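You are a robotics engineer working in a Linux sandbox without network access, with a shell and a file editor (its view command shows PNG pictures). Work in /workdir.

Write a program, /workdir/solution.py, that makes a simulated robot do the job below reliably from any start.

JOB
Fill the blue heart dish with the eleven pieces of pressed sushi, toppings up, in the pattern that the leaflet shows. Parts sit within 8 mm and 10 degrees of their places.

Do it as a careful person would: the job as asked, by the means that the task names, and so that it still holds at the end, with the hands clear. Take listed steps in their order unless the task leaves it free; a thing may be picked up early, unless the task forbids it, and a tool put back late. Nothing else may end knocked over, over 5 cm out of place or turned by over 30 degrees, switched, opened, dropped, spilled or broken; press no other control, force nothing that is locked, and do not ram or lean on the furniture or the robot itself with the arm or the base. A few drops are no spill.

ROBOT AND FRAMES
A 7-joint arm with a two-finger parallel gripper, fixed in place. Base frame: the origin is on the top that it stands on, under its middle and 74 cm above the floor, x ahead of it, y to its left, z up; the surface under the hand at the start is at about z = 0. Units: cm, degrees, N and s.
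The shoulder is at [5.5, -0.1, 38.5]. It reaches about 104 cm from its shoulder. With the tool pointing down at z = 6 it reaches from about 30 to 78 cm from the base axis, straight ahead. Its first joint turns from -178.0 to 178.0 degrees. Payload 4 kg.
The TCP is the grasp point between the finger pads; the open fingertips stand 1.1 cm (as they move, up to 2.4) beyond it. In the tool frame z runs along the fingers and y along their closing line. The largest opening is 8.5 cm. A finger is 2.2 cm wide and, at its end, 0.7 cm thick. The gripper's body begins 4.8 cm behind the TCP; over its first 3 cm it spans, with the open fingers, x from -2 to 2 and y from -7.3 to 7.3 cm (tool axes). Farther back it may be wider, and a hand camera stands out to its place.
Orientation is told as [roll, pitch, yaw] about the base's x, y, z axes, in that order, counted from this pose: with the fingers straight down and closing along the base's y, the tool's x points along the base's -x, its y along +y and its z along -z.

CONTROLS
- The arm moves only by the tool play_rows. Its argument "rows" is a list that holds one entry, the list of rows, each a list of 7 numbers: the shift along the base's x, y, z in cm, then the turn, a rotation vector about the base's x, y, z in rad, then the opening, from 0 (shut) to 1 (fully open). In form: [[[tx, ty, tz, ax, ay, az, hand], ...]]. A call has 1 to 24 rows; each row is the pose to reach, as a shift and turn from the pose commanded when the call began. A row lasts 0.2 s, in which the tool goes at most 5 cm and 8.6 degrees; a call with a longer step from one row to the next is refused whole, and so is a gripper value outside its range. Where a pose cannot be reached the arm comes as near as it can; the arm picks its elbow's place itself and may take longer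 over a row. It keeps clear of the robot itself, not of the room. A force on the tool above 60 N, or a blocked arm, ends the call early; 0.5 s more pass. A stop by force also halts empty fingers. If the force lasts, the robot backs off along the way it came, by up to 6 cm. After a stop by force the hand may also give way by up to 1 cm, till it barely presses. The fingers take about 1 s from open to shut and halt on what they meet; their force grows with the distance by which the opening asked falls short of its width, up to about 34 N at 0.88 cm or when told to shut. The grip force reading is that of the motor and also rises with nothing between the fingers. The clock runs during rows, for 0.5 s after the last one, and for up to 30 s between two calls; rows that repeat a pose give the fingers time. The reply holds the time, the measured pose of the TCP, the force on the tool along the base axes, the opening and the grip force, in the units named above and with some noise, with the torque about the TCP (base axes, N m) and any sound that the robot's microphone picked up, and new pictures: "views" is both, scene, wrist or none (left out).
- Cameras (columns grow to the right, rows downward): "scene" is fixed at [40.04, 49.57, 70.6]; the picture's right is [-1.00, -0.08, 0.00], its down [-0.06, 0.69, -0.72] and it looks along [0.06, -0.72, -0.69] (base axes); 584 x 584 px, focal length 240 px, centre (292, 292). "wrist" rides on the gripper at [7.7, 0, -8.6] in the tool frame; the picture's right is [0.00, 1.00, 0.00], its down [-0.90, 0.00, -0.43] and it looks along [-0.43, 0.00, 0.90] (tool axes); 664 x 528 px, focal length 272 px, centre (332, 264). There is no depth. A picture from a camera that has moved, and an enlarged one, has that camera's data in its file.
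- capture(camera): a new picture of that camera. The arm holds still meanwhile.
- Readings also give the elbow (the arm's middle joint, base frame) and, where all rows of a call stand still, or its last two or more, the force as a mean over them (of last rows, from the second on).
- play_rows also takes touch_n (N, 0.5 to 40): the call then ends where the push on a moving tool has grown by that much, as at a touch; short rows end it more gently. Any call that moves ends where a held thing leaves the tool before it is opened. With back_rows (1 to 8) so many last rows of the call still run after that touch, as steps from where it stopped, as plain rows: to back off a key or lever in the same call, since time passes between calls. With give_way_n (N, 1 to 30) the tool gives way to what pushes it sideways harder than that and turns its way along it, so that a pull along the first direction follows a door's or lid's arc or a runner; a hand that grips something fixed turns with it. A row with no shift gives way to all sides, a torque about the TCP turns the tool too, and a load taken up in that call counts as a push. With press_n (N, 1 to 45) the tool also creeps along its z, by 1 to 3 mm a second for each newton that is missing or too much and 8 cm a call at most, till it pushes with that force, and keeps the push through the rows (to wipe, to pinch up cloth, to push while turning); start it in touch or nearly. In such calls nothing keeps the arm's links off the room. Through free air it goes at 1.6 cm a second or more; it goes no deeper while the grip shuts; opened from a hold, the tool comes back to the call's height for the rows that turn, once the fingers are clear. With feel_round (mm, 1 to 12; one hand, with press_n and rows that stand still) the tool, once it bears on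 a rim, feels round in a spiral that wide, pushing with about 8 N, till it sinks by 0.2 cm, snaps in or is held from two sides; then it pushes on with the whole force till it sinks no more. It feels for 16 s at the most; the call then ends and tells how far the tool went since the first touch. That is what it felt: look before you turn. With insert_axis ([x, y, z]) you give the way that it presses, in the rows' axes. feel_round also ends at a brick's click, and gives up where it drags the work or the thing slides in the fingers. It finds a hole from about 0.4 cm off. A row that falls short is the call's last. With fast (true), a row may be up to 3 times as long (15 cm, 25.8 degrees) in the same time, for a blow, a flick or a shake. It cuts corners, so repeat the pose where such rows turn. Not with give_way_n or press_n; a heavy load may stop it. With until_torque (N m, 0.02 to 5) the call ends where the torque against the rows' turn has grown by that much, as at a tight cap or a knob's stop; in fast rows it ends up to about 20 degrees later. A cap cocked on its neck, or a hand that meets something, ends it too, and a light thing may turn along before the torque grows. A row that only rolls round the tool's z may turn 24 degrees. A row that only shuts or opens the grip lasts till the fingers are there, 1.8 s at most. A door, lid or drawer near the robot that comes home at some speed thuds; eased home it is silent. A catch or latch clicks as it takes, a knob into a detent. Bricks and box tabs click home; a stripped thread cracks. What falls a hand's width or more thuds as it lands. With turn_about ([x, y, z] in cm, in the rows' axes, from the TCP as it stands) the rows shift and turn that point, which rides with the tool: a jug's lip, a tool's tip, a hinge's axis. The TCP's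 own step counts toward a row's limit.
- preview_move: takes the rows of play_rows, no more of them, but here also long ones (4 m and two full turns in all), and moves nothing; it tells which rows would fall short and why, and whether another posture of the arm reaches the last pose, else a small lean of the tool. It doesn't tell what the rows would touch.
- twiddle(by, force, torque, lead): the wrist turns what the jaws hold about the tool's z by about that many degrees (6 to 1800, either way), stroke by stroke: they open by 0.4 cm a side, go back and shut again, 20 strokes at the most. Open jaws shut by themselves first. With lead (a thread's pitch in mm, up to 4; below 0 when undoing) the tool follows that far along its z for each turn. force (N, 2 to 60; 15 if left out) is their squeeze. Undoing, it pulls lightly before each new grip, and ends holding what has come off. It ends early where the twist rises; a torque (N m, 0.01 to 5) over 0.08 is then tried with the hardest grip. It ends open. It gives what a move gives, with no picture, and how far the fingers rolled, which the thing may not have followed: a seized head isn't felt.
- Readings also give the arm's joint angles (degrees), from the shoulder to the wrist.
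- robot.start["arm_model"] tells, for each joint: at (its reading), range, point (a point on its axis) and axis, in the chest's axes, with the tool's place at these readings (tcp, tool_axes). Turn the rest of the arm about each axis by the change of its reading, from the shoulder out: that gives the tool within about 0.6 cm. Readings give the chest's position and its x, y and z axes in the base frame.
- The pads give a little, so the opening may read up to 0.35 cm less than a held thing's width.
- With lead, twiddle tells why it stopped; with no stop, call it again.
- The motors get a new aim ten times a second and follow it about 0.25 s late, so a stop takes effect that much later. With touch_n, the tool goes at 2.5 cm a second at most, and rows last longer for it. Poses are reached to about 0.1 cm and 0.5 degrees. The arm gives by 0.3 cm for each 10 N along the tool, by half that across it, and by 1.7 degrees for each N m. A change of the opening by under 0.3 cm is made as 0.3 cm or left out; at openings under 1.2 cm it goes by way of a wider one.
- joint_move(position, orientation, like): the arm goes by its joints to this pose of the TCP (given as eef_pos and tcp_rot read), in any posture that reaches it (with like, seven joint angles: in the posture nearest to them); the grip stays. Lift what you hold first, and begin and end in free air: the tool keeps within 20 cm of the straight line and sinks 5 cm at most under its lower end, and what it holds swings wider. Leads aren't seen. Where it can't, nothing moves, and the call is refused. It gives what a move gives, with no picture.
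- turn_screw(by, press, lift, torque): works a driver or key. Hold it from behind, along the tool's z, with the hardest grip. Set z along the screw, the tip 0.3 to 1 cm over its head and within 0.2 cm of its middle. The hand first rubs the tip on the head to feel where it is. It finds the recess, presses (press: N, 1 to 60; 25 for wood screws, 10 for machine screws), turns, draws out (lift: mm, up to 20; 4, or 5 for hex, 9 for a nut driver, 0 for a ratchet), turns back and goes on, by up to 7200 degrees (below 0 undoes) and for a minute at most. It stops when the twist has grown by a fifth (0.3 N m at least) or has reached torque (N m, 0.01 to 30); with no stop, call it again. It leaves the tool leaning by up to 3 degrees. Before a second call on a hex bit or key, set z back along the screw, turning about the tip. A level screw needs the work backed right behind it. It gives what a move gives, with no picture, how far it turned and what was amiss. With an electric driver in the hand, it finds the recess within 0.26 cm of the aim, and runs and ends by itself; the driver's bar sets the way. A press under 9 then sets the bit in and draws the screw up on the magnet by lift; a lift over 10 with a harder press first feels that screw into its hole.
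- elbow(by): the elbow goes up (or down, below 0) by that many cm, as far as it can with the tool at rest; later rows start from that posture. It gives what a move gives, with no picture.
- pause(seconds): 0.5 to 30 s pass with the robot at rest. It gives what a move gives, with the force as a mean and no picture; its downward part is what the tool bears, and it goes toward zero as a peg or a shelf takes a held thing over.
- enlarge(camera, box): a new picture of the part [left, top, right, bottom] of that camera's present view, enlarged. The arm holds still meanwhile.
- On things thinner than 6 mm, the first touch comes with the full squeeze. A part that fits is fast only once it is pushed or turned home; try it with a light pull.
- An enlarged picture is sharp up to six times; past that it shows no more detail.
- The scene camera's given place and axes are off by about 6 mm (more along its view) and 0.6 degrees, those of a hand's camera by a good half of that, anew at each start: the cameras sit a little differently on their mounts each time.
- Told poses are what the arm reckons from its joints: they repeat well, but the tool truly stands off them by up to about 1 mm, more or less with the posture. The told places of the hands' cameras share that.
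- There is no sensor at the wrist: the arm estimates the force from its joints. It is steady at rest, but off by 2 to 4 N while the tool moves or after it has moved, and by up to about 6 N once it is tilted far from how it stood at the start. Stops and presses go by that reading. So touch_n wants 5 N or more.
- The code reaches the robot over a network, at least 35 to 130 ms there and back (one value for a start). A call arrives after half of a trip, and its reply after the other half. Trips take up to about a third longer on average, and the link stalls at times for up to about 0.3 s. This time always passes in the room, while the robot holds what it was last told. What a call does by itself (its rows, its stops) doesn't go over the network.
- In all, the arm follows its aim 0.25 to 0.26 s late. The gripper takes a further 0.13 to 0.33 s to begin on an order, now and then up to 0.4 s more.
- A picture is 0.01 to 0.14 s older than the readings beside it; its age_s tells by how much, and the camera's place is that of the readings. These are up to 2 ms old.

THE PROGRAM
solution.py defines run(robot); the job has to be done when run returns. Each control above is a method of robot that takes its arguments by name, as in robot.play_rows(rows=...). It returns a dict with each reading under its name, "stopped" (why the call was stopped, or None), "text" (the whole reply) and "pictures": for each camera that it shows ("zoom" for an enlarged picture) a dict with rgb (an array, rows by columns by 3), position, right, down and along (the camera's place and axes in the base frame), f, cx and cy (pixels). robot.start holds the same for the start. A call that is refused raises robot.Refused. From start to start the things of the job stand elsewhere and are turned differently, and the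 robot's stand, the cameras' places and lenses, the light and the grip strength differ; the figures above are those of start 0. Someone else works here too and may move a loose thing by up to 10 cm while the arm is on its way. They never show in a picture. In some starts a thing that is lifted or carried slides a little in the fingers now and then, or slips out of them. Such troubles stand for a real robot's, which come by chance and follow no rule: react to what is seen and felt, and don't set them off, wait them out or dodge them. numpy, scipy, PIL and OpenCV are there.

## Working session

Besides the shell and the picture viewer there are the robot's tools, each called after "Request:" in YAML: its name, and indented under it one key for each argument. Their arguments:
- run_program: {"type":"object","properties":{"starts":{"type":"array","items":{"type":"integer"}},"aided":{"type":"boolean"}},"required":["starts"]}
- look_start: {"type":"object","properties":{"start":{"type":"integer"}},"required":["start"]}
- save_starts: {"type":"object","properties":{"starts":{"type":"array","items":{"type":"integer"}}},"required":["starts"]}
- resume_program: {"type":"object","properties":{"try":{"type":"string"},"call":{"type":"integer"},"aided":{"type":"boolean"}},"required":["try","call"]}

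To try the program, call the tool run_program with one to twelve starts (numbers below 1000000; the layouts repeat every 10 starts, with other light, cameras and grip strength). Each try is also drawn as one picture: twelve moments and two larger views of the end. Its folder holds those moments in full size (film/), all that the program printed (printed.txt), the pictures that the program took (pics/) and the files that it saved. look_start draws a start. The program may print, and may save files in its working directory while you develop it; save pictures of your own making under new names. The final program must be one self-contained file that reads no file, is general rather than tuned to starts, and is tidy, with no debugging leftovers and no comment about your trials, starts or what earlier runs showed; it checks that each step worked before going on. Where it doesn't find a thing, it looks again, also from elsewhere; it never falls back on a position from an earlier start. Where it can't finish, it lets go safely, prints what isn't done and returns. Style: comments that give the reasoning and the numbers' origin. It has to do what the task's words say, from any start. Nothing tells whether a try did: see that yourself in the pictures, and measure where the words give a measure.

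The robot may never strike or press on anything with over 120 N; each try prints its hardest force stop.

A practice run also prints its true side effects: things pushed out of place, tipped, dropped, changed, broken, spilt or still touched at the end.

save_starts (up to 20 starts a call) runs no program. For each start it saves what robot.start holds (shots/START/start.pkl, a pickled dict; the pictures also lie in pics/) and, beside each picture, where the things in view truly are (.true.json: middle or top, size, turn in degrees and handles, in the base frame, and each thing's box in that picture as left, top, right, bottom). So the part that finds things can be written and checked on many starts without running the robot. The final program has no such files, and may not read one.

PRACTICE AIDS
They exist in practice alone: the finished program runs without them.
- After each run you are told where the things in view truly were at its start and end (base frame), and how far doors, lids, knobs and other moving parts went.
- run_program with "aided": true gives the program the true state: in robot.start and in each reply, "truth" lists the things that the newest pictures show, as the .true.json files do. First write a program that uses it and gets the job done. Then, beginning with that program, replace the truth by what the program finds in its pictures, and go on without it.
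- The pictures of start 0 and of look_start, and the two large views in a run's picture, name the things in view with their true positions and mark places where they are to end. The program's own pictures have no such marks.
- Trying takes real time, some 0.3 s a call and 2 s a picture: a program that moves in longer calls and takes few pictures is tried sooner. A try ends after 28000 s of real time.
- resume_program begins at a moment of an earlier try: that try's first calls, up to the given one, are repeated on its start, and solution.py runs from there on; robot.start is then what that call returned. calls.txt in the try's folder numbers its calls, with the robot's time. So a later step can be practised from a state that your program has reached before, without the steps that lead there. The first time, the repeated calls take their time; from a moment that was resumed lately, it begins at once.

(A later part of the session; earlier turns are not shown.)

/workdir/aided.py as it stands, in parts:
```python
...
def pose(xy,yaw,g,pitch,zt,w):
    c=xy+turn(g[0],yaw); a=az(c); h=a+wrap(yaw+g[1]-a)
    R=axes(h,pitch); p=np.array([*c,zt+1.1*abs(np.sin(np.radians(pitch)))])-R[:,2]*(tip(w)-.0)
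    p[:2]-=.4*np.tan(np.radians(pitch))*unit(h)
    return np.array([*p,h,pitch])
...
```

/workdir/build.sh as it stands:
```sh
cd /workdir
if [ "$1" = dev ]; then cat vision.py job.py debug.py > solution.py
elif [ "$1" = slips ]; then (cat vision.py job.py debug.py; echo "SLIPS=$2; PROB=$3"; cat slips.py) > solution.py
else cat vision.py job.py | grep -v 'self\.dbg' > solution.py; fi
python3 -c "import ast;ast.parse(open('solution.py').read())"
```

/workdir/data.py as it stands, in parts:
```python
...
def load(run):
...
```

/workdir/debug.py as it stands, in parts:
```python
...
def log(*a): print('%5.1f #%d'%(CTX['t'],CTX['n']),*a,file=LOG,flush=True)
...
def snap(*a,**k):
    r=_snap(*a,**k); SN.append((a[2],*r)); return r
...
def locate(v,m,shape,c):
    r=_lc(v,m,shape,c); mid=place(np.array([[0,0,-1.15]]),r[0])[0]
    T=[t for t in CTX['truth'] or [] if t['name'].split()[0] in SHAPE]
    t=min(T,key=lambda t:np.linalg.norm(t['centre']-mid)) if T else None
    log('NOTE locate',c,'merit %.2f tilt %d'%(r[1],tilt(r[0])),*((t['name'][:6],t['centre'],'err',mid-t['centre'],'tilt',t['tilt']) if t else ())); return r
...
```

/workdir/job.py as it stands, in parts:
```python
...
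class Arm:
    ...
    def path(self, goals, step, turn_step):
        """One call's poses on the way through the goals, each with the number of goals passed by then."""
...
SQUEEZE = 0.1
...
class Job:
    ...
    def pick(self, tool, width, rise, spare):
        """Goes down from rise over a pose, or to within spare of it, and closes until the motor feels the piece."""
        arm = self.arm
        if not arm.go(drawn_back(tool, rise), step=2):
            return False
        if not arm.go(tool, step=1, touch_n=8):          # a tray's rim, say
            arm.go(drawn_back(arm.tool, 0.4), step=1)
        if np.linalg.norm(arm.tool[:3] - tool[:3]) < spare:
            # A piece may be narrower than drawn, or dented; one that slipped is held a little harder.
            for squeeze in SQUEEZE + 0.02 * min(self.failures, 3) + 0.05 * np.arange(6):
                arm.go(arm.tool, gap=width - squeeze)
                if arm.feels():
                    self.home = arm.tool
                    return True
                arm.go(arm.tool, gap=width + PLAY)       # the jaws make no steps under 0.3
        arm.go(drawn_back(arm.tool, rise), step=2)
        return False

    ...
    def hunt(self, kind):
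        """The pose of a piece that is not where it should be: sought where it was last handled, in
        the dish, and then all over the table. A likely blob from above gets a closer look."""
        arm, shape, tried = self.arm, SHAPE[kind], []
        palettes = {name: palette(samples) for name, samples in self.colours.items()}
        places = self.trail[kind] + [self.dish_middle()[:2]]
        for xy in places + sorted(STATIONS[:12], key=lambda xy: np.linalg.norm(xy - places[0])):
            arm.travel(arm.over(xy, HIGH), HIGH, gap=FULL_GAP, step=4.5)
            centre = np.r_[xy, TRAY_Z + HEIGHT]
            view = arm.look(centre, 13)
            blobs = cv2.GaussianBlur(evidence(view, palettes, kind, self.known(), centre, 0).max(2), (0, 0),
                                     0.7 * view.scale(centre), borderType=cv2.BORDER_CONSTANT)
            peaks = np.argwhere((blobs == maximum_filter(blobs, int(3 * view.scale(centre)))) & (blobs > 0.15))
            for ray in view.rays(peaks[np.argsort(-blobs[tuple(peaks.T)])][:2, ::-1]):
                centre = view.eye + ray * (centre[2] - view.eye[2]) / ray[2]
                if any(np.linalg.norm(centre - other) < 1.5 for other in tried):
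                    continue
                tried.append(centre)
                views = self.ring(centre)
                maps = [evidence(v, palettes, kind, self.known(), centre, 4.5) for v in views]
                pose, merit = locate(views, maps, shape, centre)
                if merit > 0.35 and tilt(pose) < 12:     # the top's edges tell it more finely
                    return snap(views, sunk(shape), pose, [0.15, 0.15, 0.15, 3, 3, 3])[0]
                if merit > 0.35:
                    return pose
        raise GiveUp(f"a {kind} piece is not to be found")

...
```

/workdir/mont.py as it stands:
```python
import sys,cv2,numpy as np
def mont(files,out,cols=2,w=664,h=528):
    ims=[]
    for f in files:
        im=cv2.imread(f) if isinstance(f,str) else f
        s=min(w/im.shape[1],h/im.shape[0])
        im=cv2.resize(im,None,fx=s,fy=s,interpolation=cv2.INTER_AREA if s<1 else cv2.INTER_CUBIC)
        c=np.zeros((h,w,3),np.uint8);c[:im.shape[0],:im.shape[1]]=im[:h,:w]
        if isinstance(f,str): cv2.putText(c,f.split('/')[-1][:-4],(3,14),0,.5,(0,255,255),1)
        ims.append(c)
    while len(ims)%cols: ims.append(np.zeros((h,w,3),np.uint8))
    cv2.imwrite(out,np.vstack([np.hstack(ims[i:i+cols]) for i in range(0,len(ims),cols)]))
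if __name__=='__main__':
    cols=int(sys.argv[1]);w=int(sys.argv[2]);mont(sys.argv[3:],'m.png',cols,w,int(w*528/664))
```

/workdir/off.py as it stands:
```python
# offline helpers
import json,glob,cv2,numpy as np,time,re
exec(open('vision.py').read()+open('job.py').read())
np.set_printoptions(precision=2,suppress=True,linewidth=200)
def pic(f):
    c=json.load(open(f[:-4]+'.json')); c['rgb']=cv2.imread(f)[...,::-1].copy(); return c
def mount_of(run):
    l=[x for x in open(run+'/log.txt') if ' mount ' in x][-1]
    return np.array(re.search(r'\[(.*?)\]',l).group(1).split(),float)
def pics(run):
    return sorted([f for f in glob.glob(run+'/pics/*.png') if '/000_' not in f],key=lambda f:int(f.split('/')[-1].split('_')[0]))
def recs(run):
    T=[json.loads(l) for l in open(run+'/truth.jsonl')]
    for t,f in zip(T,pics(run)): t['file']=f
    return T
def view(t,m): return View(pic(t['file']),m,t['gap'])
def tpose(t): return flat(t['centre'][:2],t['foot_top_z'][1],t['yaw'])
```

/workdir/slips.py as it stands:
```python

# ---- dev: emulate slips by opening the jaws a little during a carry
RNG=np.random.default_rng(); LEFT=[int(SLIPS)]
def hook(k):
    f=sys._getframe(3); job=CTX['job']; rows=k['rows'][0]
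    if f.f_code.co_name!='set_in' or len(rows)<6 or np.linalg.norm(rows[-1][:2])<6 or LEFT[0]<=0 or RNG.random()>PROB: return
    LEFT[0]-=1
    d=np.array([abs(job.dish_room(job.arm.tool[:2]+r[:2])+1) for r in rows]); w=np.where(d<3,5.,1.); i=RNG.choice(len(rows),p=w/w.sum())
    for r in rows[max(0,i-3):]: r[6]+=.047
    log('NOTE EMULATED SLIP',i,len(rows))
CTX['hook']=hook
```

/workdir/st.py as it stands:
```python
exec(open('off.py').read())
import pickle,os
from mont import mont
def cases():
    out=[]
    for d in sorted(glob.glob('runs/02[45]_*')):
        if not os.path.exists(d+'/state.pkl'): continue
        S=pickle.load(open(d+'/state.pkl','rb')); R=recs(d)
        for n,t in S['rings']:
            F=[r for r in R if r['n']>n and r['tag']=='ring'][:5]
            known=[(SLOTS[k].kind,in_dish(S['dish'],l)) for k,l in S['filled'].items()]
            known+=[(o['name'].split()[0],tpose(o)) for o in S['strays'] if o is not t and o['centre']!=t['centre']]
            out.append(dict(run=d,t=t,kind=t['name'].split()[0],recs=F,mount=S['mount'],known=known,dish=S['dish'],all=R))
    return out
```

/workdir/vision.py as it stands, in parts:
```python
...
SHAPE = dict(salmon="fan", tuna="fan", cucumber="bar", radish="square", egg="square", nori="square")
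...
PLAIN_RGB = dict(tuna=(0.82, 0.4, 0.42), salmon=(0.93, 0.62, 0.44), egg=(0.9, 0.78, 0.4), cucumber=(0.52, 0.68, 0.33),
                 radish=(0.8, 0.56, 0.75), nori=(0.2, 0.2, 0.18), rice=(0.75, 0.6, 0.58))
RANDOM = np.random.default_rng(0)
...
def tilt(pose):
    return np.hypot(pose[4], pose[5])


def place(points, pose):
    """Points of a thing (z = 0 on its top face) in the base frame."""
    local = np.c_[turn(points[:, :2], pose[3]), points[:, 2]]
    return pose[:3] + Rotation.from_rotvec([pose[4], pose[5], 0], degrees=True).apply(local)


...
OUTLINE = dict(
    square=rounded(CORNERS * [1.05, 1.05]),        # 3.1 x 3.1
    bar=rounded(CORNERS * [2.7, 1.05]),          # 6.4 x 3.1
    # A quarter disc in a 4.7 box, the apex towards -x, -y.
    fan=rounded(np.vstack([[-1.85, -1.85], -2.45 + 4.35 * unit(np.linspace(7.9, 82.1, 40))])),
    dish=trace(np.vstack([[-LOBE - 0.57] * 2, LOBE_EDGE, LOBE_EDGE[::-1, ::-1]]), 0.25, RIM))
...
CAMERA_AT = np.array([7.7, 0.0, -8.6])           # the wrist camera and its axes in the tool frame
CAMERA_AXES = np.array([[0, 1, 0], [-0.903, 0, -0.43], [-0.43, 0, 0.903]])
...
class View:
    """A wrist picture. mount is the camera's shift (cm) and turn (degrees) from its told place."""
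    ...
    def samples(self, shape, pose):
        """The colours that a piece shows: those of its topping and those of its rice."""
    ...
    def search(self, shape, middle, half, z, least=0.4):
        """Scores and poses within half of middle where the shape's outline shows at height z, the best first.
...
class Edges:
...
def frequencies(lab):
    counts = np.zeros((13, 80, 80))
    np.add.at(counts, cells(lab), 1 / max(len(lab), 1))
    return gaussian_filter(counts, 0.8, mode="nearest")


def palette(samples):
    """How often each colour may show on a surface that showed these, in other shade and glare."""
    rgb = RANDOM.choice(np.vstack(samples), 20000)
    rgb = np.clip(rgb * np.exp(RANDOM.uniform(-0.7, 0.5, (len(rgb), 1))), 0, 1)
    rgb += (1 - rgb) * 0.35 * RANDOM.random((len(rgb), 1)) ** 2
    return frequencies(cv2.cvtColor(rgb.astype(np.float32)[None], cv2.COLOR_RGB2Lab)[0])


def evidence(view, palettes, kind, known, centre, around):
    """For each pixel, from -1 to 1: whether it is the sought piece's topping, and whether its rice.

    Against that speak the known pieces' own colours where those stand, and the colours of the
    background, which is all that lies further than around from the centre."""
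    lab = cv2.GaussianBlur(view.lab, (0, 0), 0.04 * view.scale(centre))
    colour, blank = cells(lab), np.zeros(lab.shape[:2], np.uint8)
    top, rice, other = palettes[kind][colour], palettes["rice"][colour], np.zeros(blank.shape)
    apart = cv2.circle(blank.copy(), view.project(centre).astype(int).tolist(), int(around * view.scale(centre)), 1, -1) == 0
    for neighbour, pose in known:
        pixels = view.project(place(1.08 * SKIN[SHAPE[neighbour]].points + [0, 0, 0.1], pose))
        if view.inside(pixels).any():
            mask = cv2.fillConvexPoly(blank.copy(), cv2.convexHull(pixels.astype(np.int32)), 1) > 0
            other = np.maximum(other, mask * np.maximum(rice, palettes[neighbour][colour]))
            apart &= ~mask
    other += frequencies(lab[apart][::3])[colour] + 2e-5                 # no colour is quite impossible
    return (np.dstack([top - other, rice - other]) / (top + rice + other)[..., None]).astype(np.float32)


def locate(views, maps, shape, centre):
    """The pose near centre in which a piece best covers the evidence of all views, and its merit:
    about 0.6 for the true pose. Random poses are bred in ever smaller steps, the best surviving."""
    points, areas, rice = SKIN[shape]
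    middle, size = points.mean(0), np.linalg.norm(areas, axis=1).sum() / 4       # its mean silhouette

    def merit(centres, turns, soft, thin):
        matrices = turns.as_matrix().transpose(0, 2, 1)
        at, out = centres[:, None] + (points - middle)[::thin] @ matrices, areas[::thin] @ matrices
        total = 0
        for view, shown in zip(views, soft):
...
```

```bash
cd /workdir && sed -n 9,16p runs/027_start117/log.txt | cut -c1-200; sed -n 58,68p runs/027_start117/calls.txt | cut -c1-200; cat > t13.py <<'E'
exec(open('off.py').read())
from mont import mont
def colours_of(d,upto):
    m=mount_of(d); col={n:[r*RANDOM.lognormal(0,.06,(20,3))] for n,r in PLAIN_RGB.items()}
    for r in recs(d):
        if r['tag']!='close_in' or 'zoom' not in r['file'] or r['n']>upto: continue
        T=[t for t in r['truth'] if t['name'].split()[0] in SHAPE]
        v=view(r,m); tcp=v.eye-CAMERA_AT@CAMERA_AXES.T@v.axes
        o=min(T,key=lambda t:np.linalg.norm(np.array(t['centre'][:2])-tcp[:2])); k=o['name'].split()[0]
        p,q=snap([v],OUTLINE[SHAPE[k]],tpose(o),[.15,.15,.25,3,0,0])
        for n,s in zip((k,'rice'),v.samples(SHAPE[k],p)): col[n].append(s)
    return col
def case(d,n,kind,c):
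    R=[r for r in recs(d) if r['n']<=n and r['tag']=='ring'][-5:]; m=mount_of(d); T={}
    for r in R:
        for t in r['truth']:
            if t['name'].split()[0] in SHAPE: T[t['name'],tuple(t['centre'])]=t
    T=sorted(T.values(),key=lambda t:np.linalg.norm(np.array(t['centre'][:2])-c[:2])+9*(not t['name'].startswith(kind)))
    return dict(V=[view(r,m) for r in R],known=[(t['name'].split()[0],tpose(t)) for t in T[1:]],t=T[0],col=colours_of(d,n),kind=kind,centre=np.array(c))
if __name__=='__main__':
  ims=[]
  for a in (('runs/027_start117',169,'tuna',[44.95,7.2,2.7]),('runs/027_start118',153,'tuna',[47.8,7.05,2.7]),('runs/027_start117',86,'salmon',[31.02,-6.83,2.7])):
    c=case(*a); pal={n:palette(s) for n,s in c['col'].items()}; print([(k,len(np.vstack(s)),np.vstack(s).mean(0)) for k,s in c['col'].items() if len(s)>1])
    M=[evidence(v,pal,c['kind'],c['known'],c['centre'],4.5) for v in c['V']]
    ims+=[(v.rgb[...,::-1]*255).astype(np.uint8) for v in c['V']]+[(np.dstack([0*m[...,0],m[...,1],m[...,0]]).clip(0)*255+40*(np.abs(m).min(2,keepdims=True)<.5)).clip(0,255).astype(np.uint8) for m in M]
  mont(ims,'m.png',5,270,215)
E
python3 t13.py
```

```text
 66.0 #40 close_in 0 [ 59.9    9.08   2.61 229.53] [  0.  135.    0.    1.6   0. ]
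 72.0 #45 pick True [59.83  9.94  3.2   4.53  0.    0.  ] gap 4.40 -> 4.44 0.7 N
 76.3 #48 in_hand  [ 0.01  0.01  0.49 -0.02  0.08] q [0.77 0.78 0.73] err [ 0.04 -0.05  0.14  0.01] tilt 0
 76.3 #48 dish_under_hand  [ 0.07  0.07 -0.03] q0.53
 79.0 #51 in_hand  [ 0.05  0.06 -0.03 -0.    0.08] q [0.85 0.87 0.82] err [ 0.08 -0.08  0.15 -0.  ] tilt 0
 84.2 #56 inspect q 82 80 NEW 0 [-0.16  0.14  0.28] err [ 0.17 -0.07 -0.    0.75] tilt 0
 84.2 #56 fill  last q0.69
 88.5 #61 spot salmon d [ 0.01 -0.08  0.01] q0.85 err [ 0.03 -0.11  0.15  0.03] tilt 0
58 86.9 s play_rows
59 86.9 s capture
60 88.5 s play_rows
61 88.5 s enlarge
62 90.0 s play_rows
63 91.3 s play_rows
64 93.3 s play_rows
65 94.1 s play_rows
66 95.2 s pause
67 96.2 s pause
68 97.0 s play_rows
[('tuna', 110, array([0.93, 0.54, 0.59])), ('salmon', 400, array([0.89, 0.73, 0.6 ])), ('rice', 126, array([0.68, 0.53, 0.52]))]
[('tuna', 300, array([0.87, 0.52, 0.55])), ('salmon', 230, array([0.86, 0.68, 0.56])), ('rice', 85, array([0.77, 0.63, 0.61]))]
[('salmon', 291, array([0.89, 0.73, 0.62])), ('rice', 78, array([0.67, 0.53, 0.51]))]
```

View /workdir/m.png

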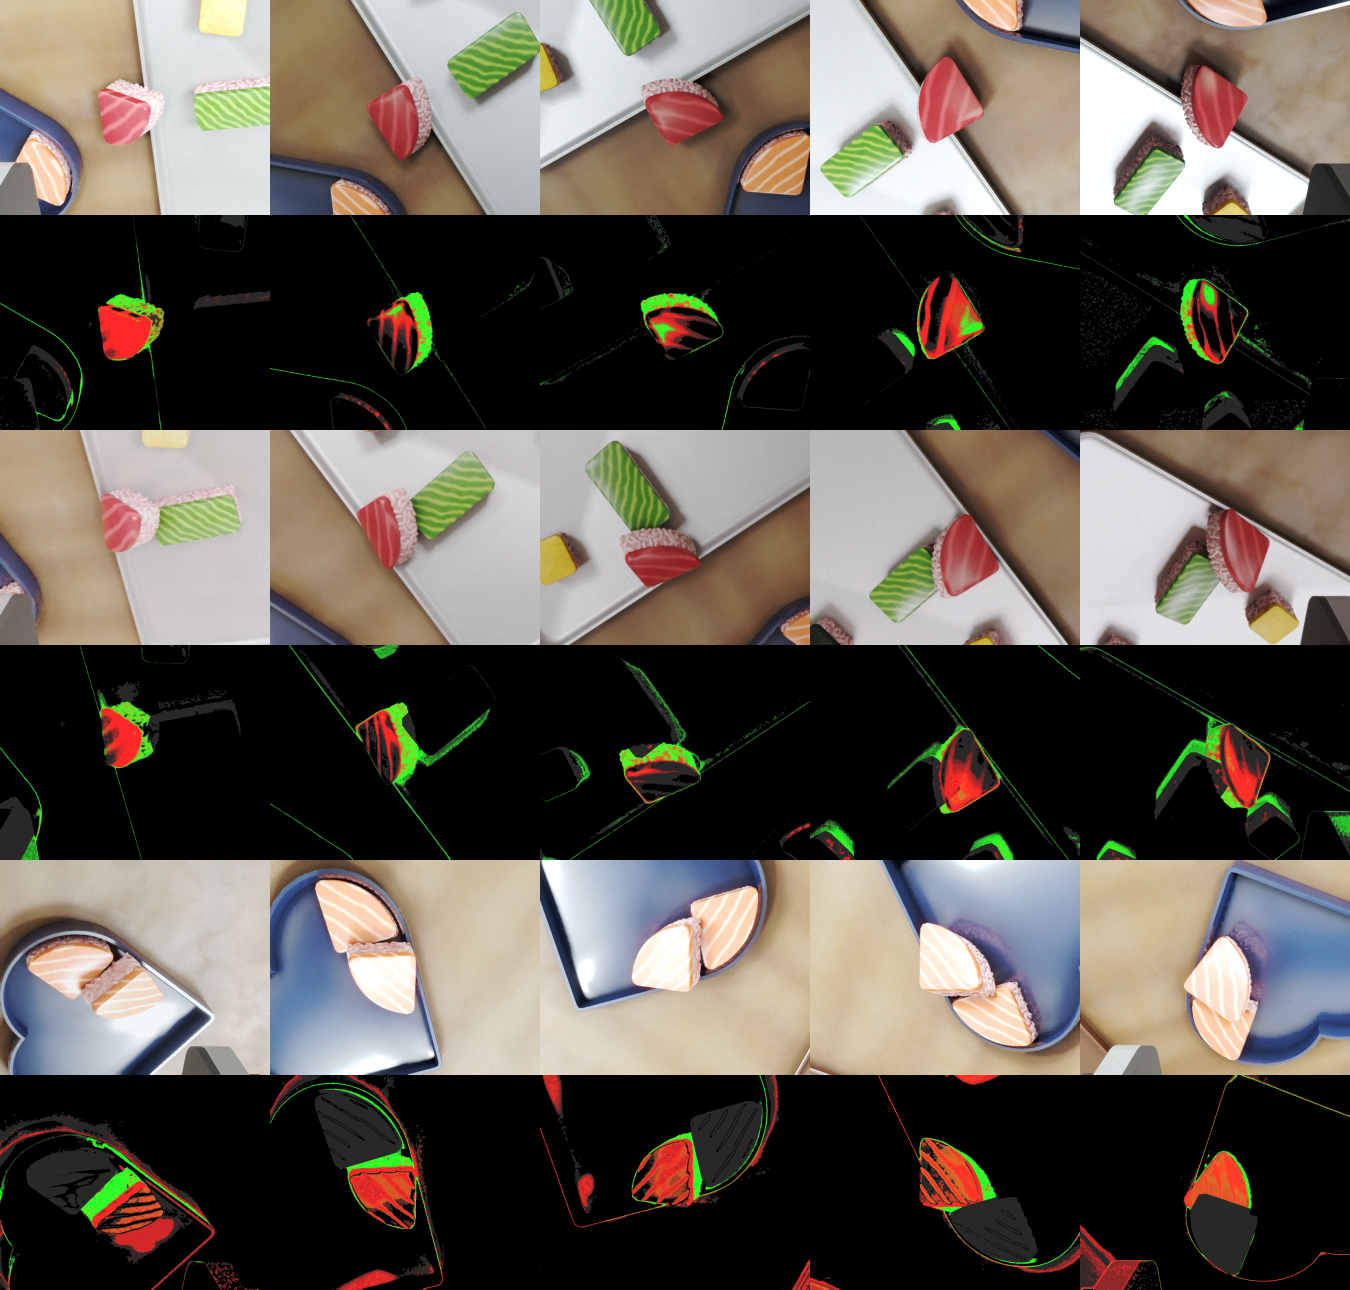

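```bash
cd /workdir && cat > mkcases.py <<'E'
exec(open('t13.py').read().split("if __name__")[0]); exec(open('st.py').read().split("import pickle")[1].join(["import pickle",""]))
out=[]; rng=np.random.default_rng(1); cc={}
for c in cases():
    if c['run'] not in cc: cc[c['run']]=colours_of(c['run'],9999)
    out.append(dict(name=c['run'][5:],files=[(r['file'],r['gap']) for r in c['recs']],mount=c['mount'],known=c['known'],t=c['t'],col=cc[c['run']],kind=c['kind'],centre=np.array([*(c['t']['centre'][:2]+rng.normal(0,.7,2)),2.7]),pos=True))
for d in sorted(glob.glob('runs/02[7-9]_*')+glob.glob('runs/0[3-9]?_*')):
    if not os.path.exists(d+'/truth.jsonl'): continue
    L=open(d+'/log.txt').read().split('\n')
    for i,l in enumerate(L):
        if 'NOTE locate' not in l: continue
        n=int(re.search(r'#(\d+)',l).group(1)); cen=np.array(re.search(r'\[(.*?)\]',l).group(1).split(),float)
        nxt=[x for x in L[i:] if ' hunt ' in x]
        kind=nxt[0].split('NOTE')[1].split()[0] if nxt else re.search(r'a (\w+) piece',open(d+'/printed.txt').read()).group(1)
        try: c=case(d,n,kind,cen)
        except Exception as e: print(d,n,e); continue
        R=[r for r in recs(d) if r['n']<=n and r['tag']=='ring'][-5:]
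        pos=c['t']['name'].startswith(kind) and np.linalg.norm(cen[:2]-c['t']['centre'][:2])<3.2 and re.search(r'\] merit.* (\w+) ?\w? \[',l) and not (c['t']['tilt']==0 and not nxt)
        known=c['known'] if pos else c['known']+[(c['t']['name'].split()[0],tpose(c['t']))]*int(c['t']['tilt']==0)
        if not pos and c['t']['tilt']>0 and np.linalg.norm(cen[:2]-c['t']['centre'][:2])<6: continue
        out.append(dict(name=d[5:]+'#%d'%n,files=[(r['file'],r['gap']) for r in R],mount=mount_of(d),known=known,t=c['t'],col=c['col'],kind=kind,centre=cen,pos=bool(pos)))
pickle.dump(out,open('cases.pkl','wb')); print(len(out),sum(c['pos'] for c in out))
E
python3 mkcases.py; nproc
cat > t14.py <<'E'
import os; os.environ['OMP_NUM_THREADS']=os.environ['OPENBLAS_NUM_THREADS']='1'
exec(open('off.py').read()); import pickle,sys
from multiprocessing import Pool
cv2.setNumThreads(1)
C=pickle.load(open('cases.pkl','rb'))
def pal2(samples,g0,g1,b0,b1,gl,j):
    rgb = RANDOM.choice(np.vstack(samples), 20000).clip(0,1); n=(len(rgb),1)
    rgb = rgb ** np.exp(RANDOM.uniform(g0,g1,n))
    rgb = np.clip(rgb * np.exp(RANDOM.uniform(b0, b1, n)+RANDOM.normal(0,j,rgb.shape)), 0, 1)
    rgb += (1 - rgb) * gl * RANDOM.random(n) ** 2
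    return frequencies(cv2.cvtColor(rgb.astype(np.float32)[None], cv2.COLOR_RGB2Lab)[0])
def one(a):
    i,P=a; c=C[i]; V=[View(pic(f),c['mount'],g) for f,g in c['files']]
    pal={n:(pal2(s,*P) if P else palette(s)) for n,s in c['col'].items()}
    p,s=locate(V,[evidence(v,pal,c['kind'],c['known'],c['centre'],4.5) for v in V],SHAPE[c['kind']],c['centre'])
    return s,np.linalg.norm(place(np.array([[0,0,-1.15]]),p)[0]-c['t']['centre']),tilt(p)-c['t']['tilt']
for P in eval(sys.argv[1]):
    with Pool(int(os.cpu_count())) as pool: R=pool.map(one,[(i,P) for i in range(len(C))])
    print(P,'\n pos',' '.join('%d%s'%(100*r[0],'(!%s %s %.1f/%d)'%(c['name'],c['kind'],*r[1:]) if r[1]>.4 or abs(r[2])>8 else '') for r,c in zip(R,C) if c['pos']),'\n neg',' '.join('%d'%(100*r[0]) for r,c in zip(R,C) if not c['pos']),flush=True)
E
time python3 t14.py "[(-.5,.7,-.5,.4,.3,.01),(-.6,.5,-.6,.5,.3,.02)]"
```

```text
36 27
2
(-0.5, 0.7, -0.5, 0.4, 0.3, 0.01) 
 pos 67 71 78 68 62 70 77 65 58 70 67 77 71 62 54 65 69 63 46 78 70 56 69 83 60 54 27 
 neg -1 -6 -1 -10 -1 -18 -50 -53 -17
(-0.6, 0.5, -0.6, 0.5, 0.3, 0.02) 
 pos 63 74 78 67 63 64 73 64 56 68 67 78 69 60 52 62 67 61 39 72 55 43 57 81 49 37 12 
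 neg 0 -12 -1 -7 -2 -19 -50 -52 -13
real	3m24.591s
user	6m4.926s
sys	0m12.586s
```

```bash
cd /workdir && python3 - <<'E'
s=open('vision.py').read()
a=s.index("def palette("); b=s.index("def evidence(")
s=s[:a]+'''def palette(samples):
    """How often each colour may show on a surface that showed these: deeper or paler, in other shade and glare."""
    rgb = RANDOM.choice(np.vstack(samples), 20000).clip(0, 1)
    depth, shade, glare = (RANDOM.uniform(*span, (len(rgb), 1)) for span in ((-0.5, 0.7), (-0.5, 0.4), (0, 0.55)))
    rgb = np.clip(rgb ** np.exp(depth) * np.exp(shade + RANDOM.normal(0, 0.01, rgb.shape)), 0, 1)
    rgb += (1 - rgb) * glare ** 2
    return frequencies(cv2.cvtColor(rgb.astype(np.float32)[None], cv2.COLOR_RGB2Lab)[0])


'''+s[b:]
s=s.replace("about 0.6 for the true pose. Random","about 0.6 for a true pose, 0 at most for a false one. Random")
open('vision.py','w').write(s)
s=open('job.py').read()
s=s.replace("merit > 0.35","merit > 0.25")
s=s.replace("""            # A piece may be narrower than drawn, or dented; one that slipped is held a little harder.
            for squeeze in SQUEEZE + 0.02 * min(self.failures, 3) + 0.05 * np.arange(6):
""","""            for squeeze in SQUEEZE + 0.05 * np.arange(7):        # a piece may be dented, and so narrower
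""")
open('job.py','w').write(s)
E
bash build.sh slips 4 0.35
```

```text
(no output)
```

Request:
run_program:
  starts: [117,118,120,121]
  aided: true

```text
start 117: the program ran to its end; ended at 422 s after 267 calls; force stops 0; side effects: none; picture: runs/028_start117/film.png
truly, at the start (base frame, cm): heart dish middle [35.9, -4.5, 1.1], turned -135.0 degrees; salmon sushi fan middle [56.0, 5.1, 1.6], turned -131.0 degrees; salmon sushi fan middle [13.0, -16.6, 1.6], turned -48.0 degrees; tuna sushi fan middle [18.8, -34.7, 1.6], turned -128.0 degrees; tuna sushi fan middle [54.2, 23.9, 1.6], turned -46.0 degrees; cucumber sushi bar middle [51.2, 12.2, 1.6], turned -137.0 degrees; cucumber sushi bar middle [7.8, -25.9, 1.6], turned -42.0 degrees; radish sushi square middle [64.0, 11.9, 1.6], turned -133.0 degrees; radish sushi square middle [25.2, -26.6, 1.6], turned -134.0 degrees; egg sushi square middle [45.8, 17.7, 1.6], turned -151.0 degrees; egg sushi square middle [18.7, -22.1, 1.6], turned -116.0 degrees; nori sushi square middle [59.2, 18.1, 1.6], turned -138.0 degrees; steel sushi tray middle [54.9, 14.8, 0.7], turned -141.0 degrees; napkin middle [68.4, 31.4, 2.3], its own corners [[67.9, 29.7, 0.1], [76.0, 26.1, 0.2], [65.6, 36.9, 5.3], [64.8, 41.1, 0.1]], 15% lying open; sushi heart leaflet middle [55.5, -23.1, 13.3], turned -134.0 degrees
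truly, at the end (base frame, cm): heart dish middle [34.6, 1.8, 1.1], turned -139.0 degrees; salmon sushi fan middle [32.6, -10.5, 1.7], turned 173.0 degrees; salmon sushi fan middle [13.0, -16.6, 1.6], turned -48.0 degrees; tuna sushi fan middle [18.8, -34.7, 1.6], turned -128.0 degrees; tuna sushi fan middle [54.2, 23.9, 1.6], turned -46.0 degrees; cucumber sushi bar middle [51.2, 12.2, 1.6], turned -137.0 degrees; cucumber sushi bar middle [7.8, -25.9, 1.6], turned -42.0 degrees; radish sushi square middle [64.0, 11.9, 1.6], turned -133.0 degrees; radish sushi square middle [25.2, -26.6, 1.6], turned -134.0 degrees; egg sushi square middle [45.8, 17.7, 1.6], turned -151.0 degrees; egg sushi square middle [18.7, -22.1, 1.6], turned -116.0 degrees; nori sushi square middle [59.2, 18.1, 1.6], turned -138.0 degrees; brown sushi tray middle [15.7, -25.5, 0.7], turned -128.0 degrees; sushi heart leaflet middle [55.5, -23.1, 13.3], turned -134.0 degrees; steel sushi tray middle [54.9, 14.8, 0.7], turned -141.0 degrees
Stopped: the arm is stopped on its way (stopped in row 3: the arm was blocked (upper arm on something outside); the commanded pose is now the measured one)
Not in place: salmon, salmon, tuna, tuna, cucumber, cucumber, radish, nori, egg, egg, radish

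start 118: the program ran to its end; ended at 678 s after 490 calls; force stops 0; side effects: none; picture: runs/028_start118/film.png
truly, at the start (base frame, cm): heart dish middle [35.8, -5.2, 1.1], turned -163.0 degrees; salmon sushi fan middle [55.9, 4.1, 1.6], turned -127.0 degrees; salmon sushi fan middle [15.7, -16.3, 1.6], turned -57.0 degrees; tuna sushi fan middle [18.7, -35.1, 1.6], turned -137.0 degrees; tuna sushi fan middle [52.8, 22.7, 1.6], turned -42.0 degrees; cucumber sushi bar middle [50.6, 10.9, 1.6], turned -133.0 degrees; cucumber sushi bar middle [9.1, -24.7, 1.6], turned -51.0 degrees; radish sushi square middle [63.4, 11.4, 1.6], turned -129.0 degrees; radish sushi square middle [26.3, -28.0, 1.6], turned -143.0 degrees; egg sushi square middle [44.9, 16.0, 1.6], turned -147.0 degrees; egg sushi square middle [20.5, -22.6, 1.6], turned -125.0 degrees; nori sushi square middle [58.3, 17.3, 1.6], turned -134.0 degrees; sushi heart leaflet middle [59.0, -21.7, 13.3], turned -135.0 degrees; brown sushi tray middle [17.0, -25.5, 0.7], turned -137.0 degrees
truly, at the end (base frame, cm): heart dish middle [35.8, -5.2, 1.1], turned -163.0 degrees; salmon sushi fan middle [29.9, -10.2, 2.0], turned 153.0 degrees; salmon sushi fan middle [43.4, -5.8, 2.0], turned -28.0 degrees; tuna sushi fan middle [34.3, -12.4, 2.0], turned -118.0 degrees; tuna sushi fan middle [40.9, -10.3, 2.0], turned -116.0 degrees; cucumber sushi bar middle [31.9, -4.5, 2.0], turned -118.0 degrees; cucumber sushi bar middle [38.7, -2.4, 2.0], turned 153.0 degrees; radish sushi square middle [37.0, -9.1, 2.0], turned -118.0 degrees; radish sushi square middle [34.3, 0.0, 2.0], turned -118.0 degrees; egg sushi square middle [34.1, -7.6, 2.0], turned 152.0 degrees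; egg sushi square middle [38.4, -6.0, 2.0], turned -118.0 degrees; nori sushi square middle [35.7, -4.6, 2.0], turned 152.0 degrees; brown sushi tray middle [17.0, -25.5, 0.7], turned -137.0 degrees; sushi heart leaflet middle [59.0, -21.7, 13.3], turned -135.0 degrees; steel sushi tray middle [54.1, 13.7, 0.7], turned -137.0 degrees
All eleven pieces are in place.

start 120: the program ran to its end; ended at 500 s after 380 calls; force stops 0; side effects: none; picture: runs/028_start120/film.png
truly, at the start (base frame, cm): heart dish middle [31.1, -9.9, 1.1], turned -120.0 degrees; salmon sushi fan middle [51.5, -3.2, 1.6], turned -125.0 degrees; salmon sushi fan middle [7.8, -23.4, 1.6], turned -58.0 degrees; tuna sushi fan middle [10.5, -42.2, 1.6], turned -138.0 degrees; tuna sushi fan middle [47.8, 15.4, 1.6], turned -40.0 degrees; cucumber sushi bar middle [46.0, 3.5, 1.6], turned -131.0 degrees; cucumber sushi bar middle [1.1, -31.6, 1.6], turned -52.0 degrees; radish sushi square middle [58.8, 4.4, 1.6], turned -127.0 degrees; radish sushi square middle [18.2, -35.2, 1.6], turned -144.0 degrees; egg sushi square middle [40.1, 8.4, 1.6], turned -145.0 degrees; egg sushi square middle [12.5, -29.7, 1.6], turned -126.0 degrees; nori sushi square middle [53.5, 10.2, 1.6], turned -132.0 degrees; sushi heart leaflet middle [47.1, -32.4, 13.3], turned -136.0 degrees; steel sushi tray middle [49.4, 6.4, 0.7], turned -135.0 degrees
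truly, at the end (base frame, cm): heart dish middle [31.0, -9.9, 1.1], turned -120.0 degrees; salmon sushi fan middle [30.1, -17.5, 2.0], turned -164.0 degrees; salmon sushi fan middle [37.1, -5.2, 2.0], turned 16.0 degrees; tuna sushi fan middle [38.3, -10.2, 2.0], turned -75.0 degrees; tuna sushi fan middle [34.9, -16.1, 2.0], turned -74.0 degrees; cucumber sushi bar middle [31.4, -5.8, 2.0], turned -165.0 degrees; cucumber sushi bar middle [27.7, -12.1, 2.0], turned -75.0 degrees; radish sushi square middle [34.5, -11.9, 2.0], turned -166.0 degrees; radish sushi square middle [26.5, -7.5, 2.0], turned -75.0 degrees; egg sushi square middle [33.7, -8.7, 2.0], turned -167.0 degrees; egg sushi square middle [31.2, -12.8, 2.0], turned -73.0 degrees; nori sushi square middle [30.4, -9.5, 2.0], turned -166.0 degrees; sushi heart leaflet middle [47.1, -32.4, 13.3], turned -136.0 degrees; brown sushi tray middle [9.0, -32.6, 0.7], turned -138.0 degrees; steel sushi tray middle [49.4, 6.4, 0.7], turned -135.0 degrees
All eleven pieces are in place.

start 121: the program ran to its end; ended at 2674 s after 1999 calls; force stops 0; side effects: none; picture: runs/028_start121/film.png
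truly, at the start (base frame, cm): heart dish middle [34.6, 1.5, 1.1], turned -138.0 degrees; salmon sushi fan middle [57.3, 5.2, 1.6], turned -126.0 degrees; salmon sushi fan middle [13.6, -16.1, 1.6], turned -49.0 degrees; tuna sushi fan middle [19.0, -34.3, 1.6], turned -129.0 degrees; tuna sushi fan middle [53.8, 23.8, 1.6], turned -41.0 degrees; cucumber sushi bar middle [51.9, 11.9, 1.6], turned -132.0 degrees; cucumber sushi bar middle [8.1, -25.2, 1.6], turned -43.0 degrees; radish sushi square middle [64.6, 12.7, 1.6], turned -128.0 degrees; radish sushi square middle [25.6, -26.3, 1.6], turned -135.0 degrees; egg sushi square middle [46.0, 16.9, 1.6], turned -146.0 degrees; egg sushi square middle [19.2, -21.7, 1.6], turned -117.0 degrees; nori sushi square middle [59.4, 18.5, 1.6], turned -133.0 degrees; sushi heart leaflet middle [57.8, -20.7, 13.3], turned -135.0 degrees; steel sushi tray middle [55.3, 14.8, 0.7], turned -136.0 degrees; napkin middle [68.4, 31.4, 2.3], its own corners [[67.9, 29.7, 0.1], [76.0, 26.1, 0.2], [65.6, 36.9, 5.3], [64.8, 41.1, 0.1]], 15% lying open
truly, at the end (base frame, cm): heart dish middle [34.6, 1.5, 1.1], turned -138.0 degrees; salmon sushi fan middle [31.5, -5.4, 2.0], turned 178.0 degrees; salmon sushi fan middle [41.8, 4.2, 2.0], turned -2.0 degrees; tuna sushi fan middle [19.0, -34.3, 1.6], turned -129.0 degrees; tuna sushi fan middle [56.6, 5.0, 1.6], turned 30.0 degrees; cucumber sushi bar middle [51.9, 11.7, 1.6], turned -131.0 degrees; cucumber sushi bar middle [8.1, -25.2, 1.6], turned -43.0 degrees; radish sushi square middle [64.6, 12.6, 1.6], turned -127.0 degrees; radish sushi square middle [25.6, -26.3, 1.6], turned -135.0 degrees; egg sushi square middle [45.7, 16.7, 1.6], turned -147.0 degrees; egg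 sushi square middle [19.2, -21.7, 1.6], turned -117.0 degrees; nori sushi square middle [59.3, 18.4, 1.6], turned -132.0 degrees; steel sushi tray middle [55.3, 14.7, 0.7], turned -135.0 degrees; napkin middle [68.4, 31.4, 2.3], its own corners [[67.9, 29.7, 0.1], [76.0, 26.1, 0.2], [65.6, 36.9, 5.3], [64.8, 41.1, 0.1]], 15% lying open; sushi heart leaflet middle [57.8, -20.7, 13.3], turned -135.0 degrees
Not in place: tuna, tuna, cucumber, cucumber, radish, nori, egg, egg, radish
```

```bash
cd /workdir && ls && wc -l vision.py job.py debug.py slips.py && cat build.sh ev.sh && ls runs | tail -20
```

```text
aided.py
an.py
armlib.py
base.py
build.sh
cases.pkl
data.py
debug.py
devlib.py
draw.py
drops.py
ev.sh
ev1.py
ev2.py
ev3.py
ev4.py
ev5.py
exp.py
geo1.py
job.py
job_v1.py
m.png
m0.png
m1.png
mkcases.py
mont.py
mounts.pkl
off.py
pics
runs
shots
slips.py
solution.py
st.py
start0
stray.py
sumlog.sh
t1.py
t10.py
t11.py
t12.py
t13.py
t14.py
t2.py
t3.py
t4.py
t5.py
t6.py
t7.py
t8.py
t9.py
tall.py
vision.py
vision_v1.py
x.npy
  458 vision.py
  766 job.py
  101 debug.py
   11 slips.py
 1336 total
cd /workdir
if [ "$1" = dev ]; then cat vision.py job.py debug.py > solution.py
elif [ "$1" = slips ]; then (cat vision.py job.py debug.py; echo "SLIPS=$2; PROB=$3"; cat slips.py) > solution.py
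else cat vision.py job.py | grep -v 'self\.dbg' > solution.py; fi
python3 -c "import ast;ast.parse(open('solution.py').read())"
# events in logs
for d in "$@"; do echo "== $d $(grep -E 'VERDICT|real' $d/log.txt | cut -c1-110 | tr '\n' ' ')"; grep -E 'LOST|MOVED|NONE|STOP|GONE|shift|find_dish|Error|None|NOTE|File' $d/log.txt | tail -n +2 | sed -E 's/inspect q.*(GONE|shift)/inspect \1/; s/NOTE //; s/stopped in row//; s/  +/ /g' | cut -c1-${W:-130} | head -${N:-14}; done
022_start2
022_start4
023_start4
024_start102
024_start104
025_start110
025_start111
025_start113
025_start115
025_start116
025_start117
025_start118
025_start119
026_start118
027_start117
027_start118
028_start117
028_start118
028_start120
028_start121
```

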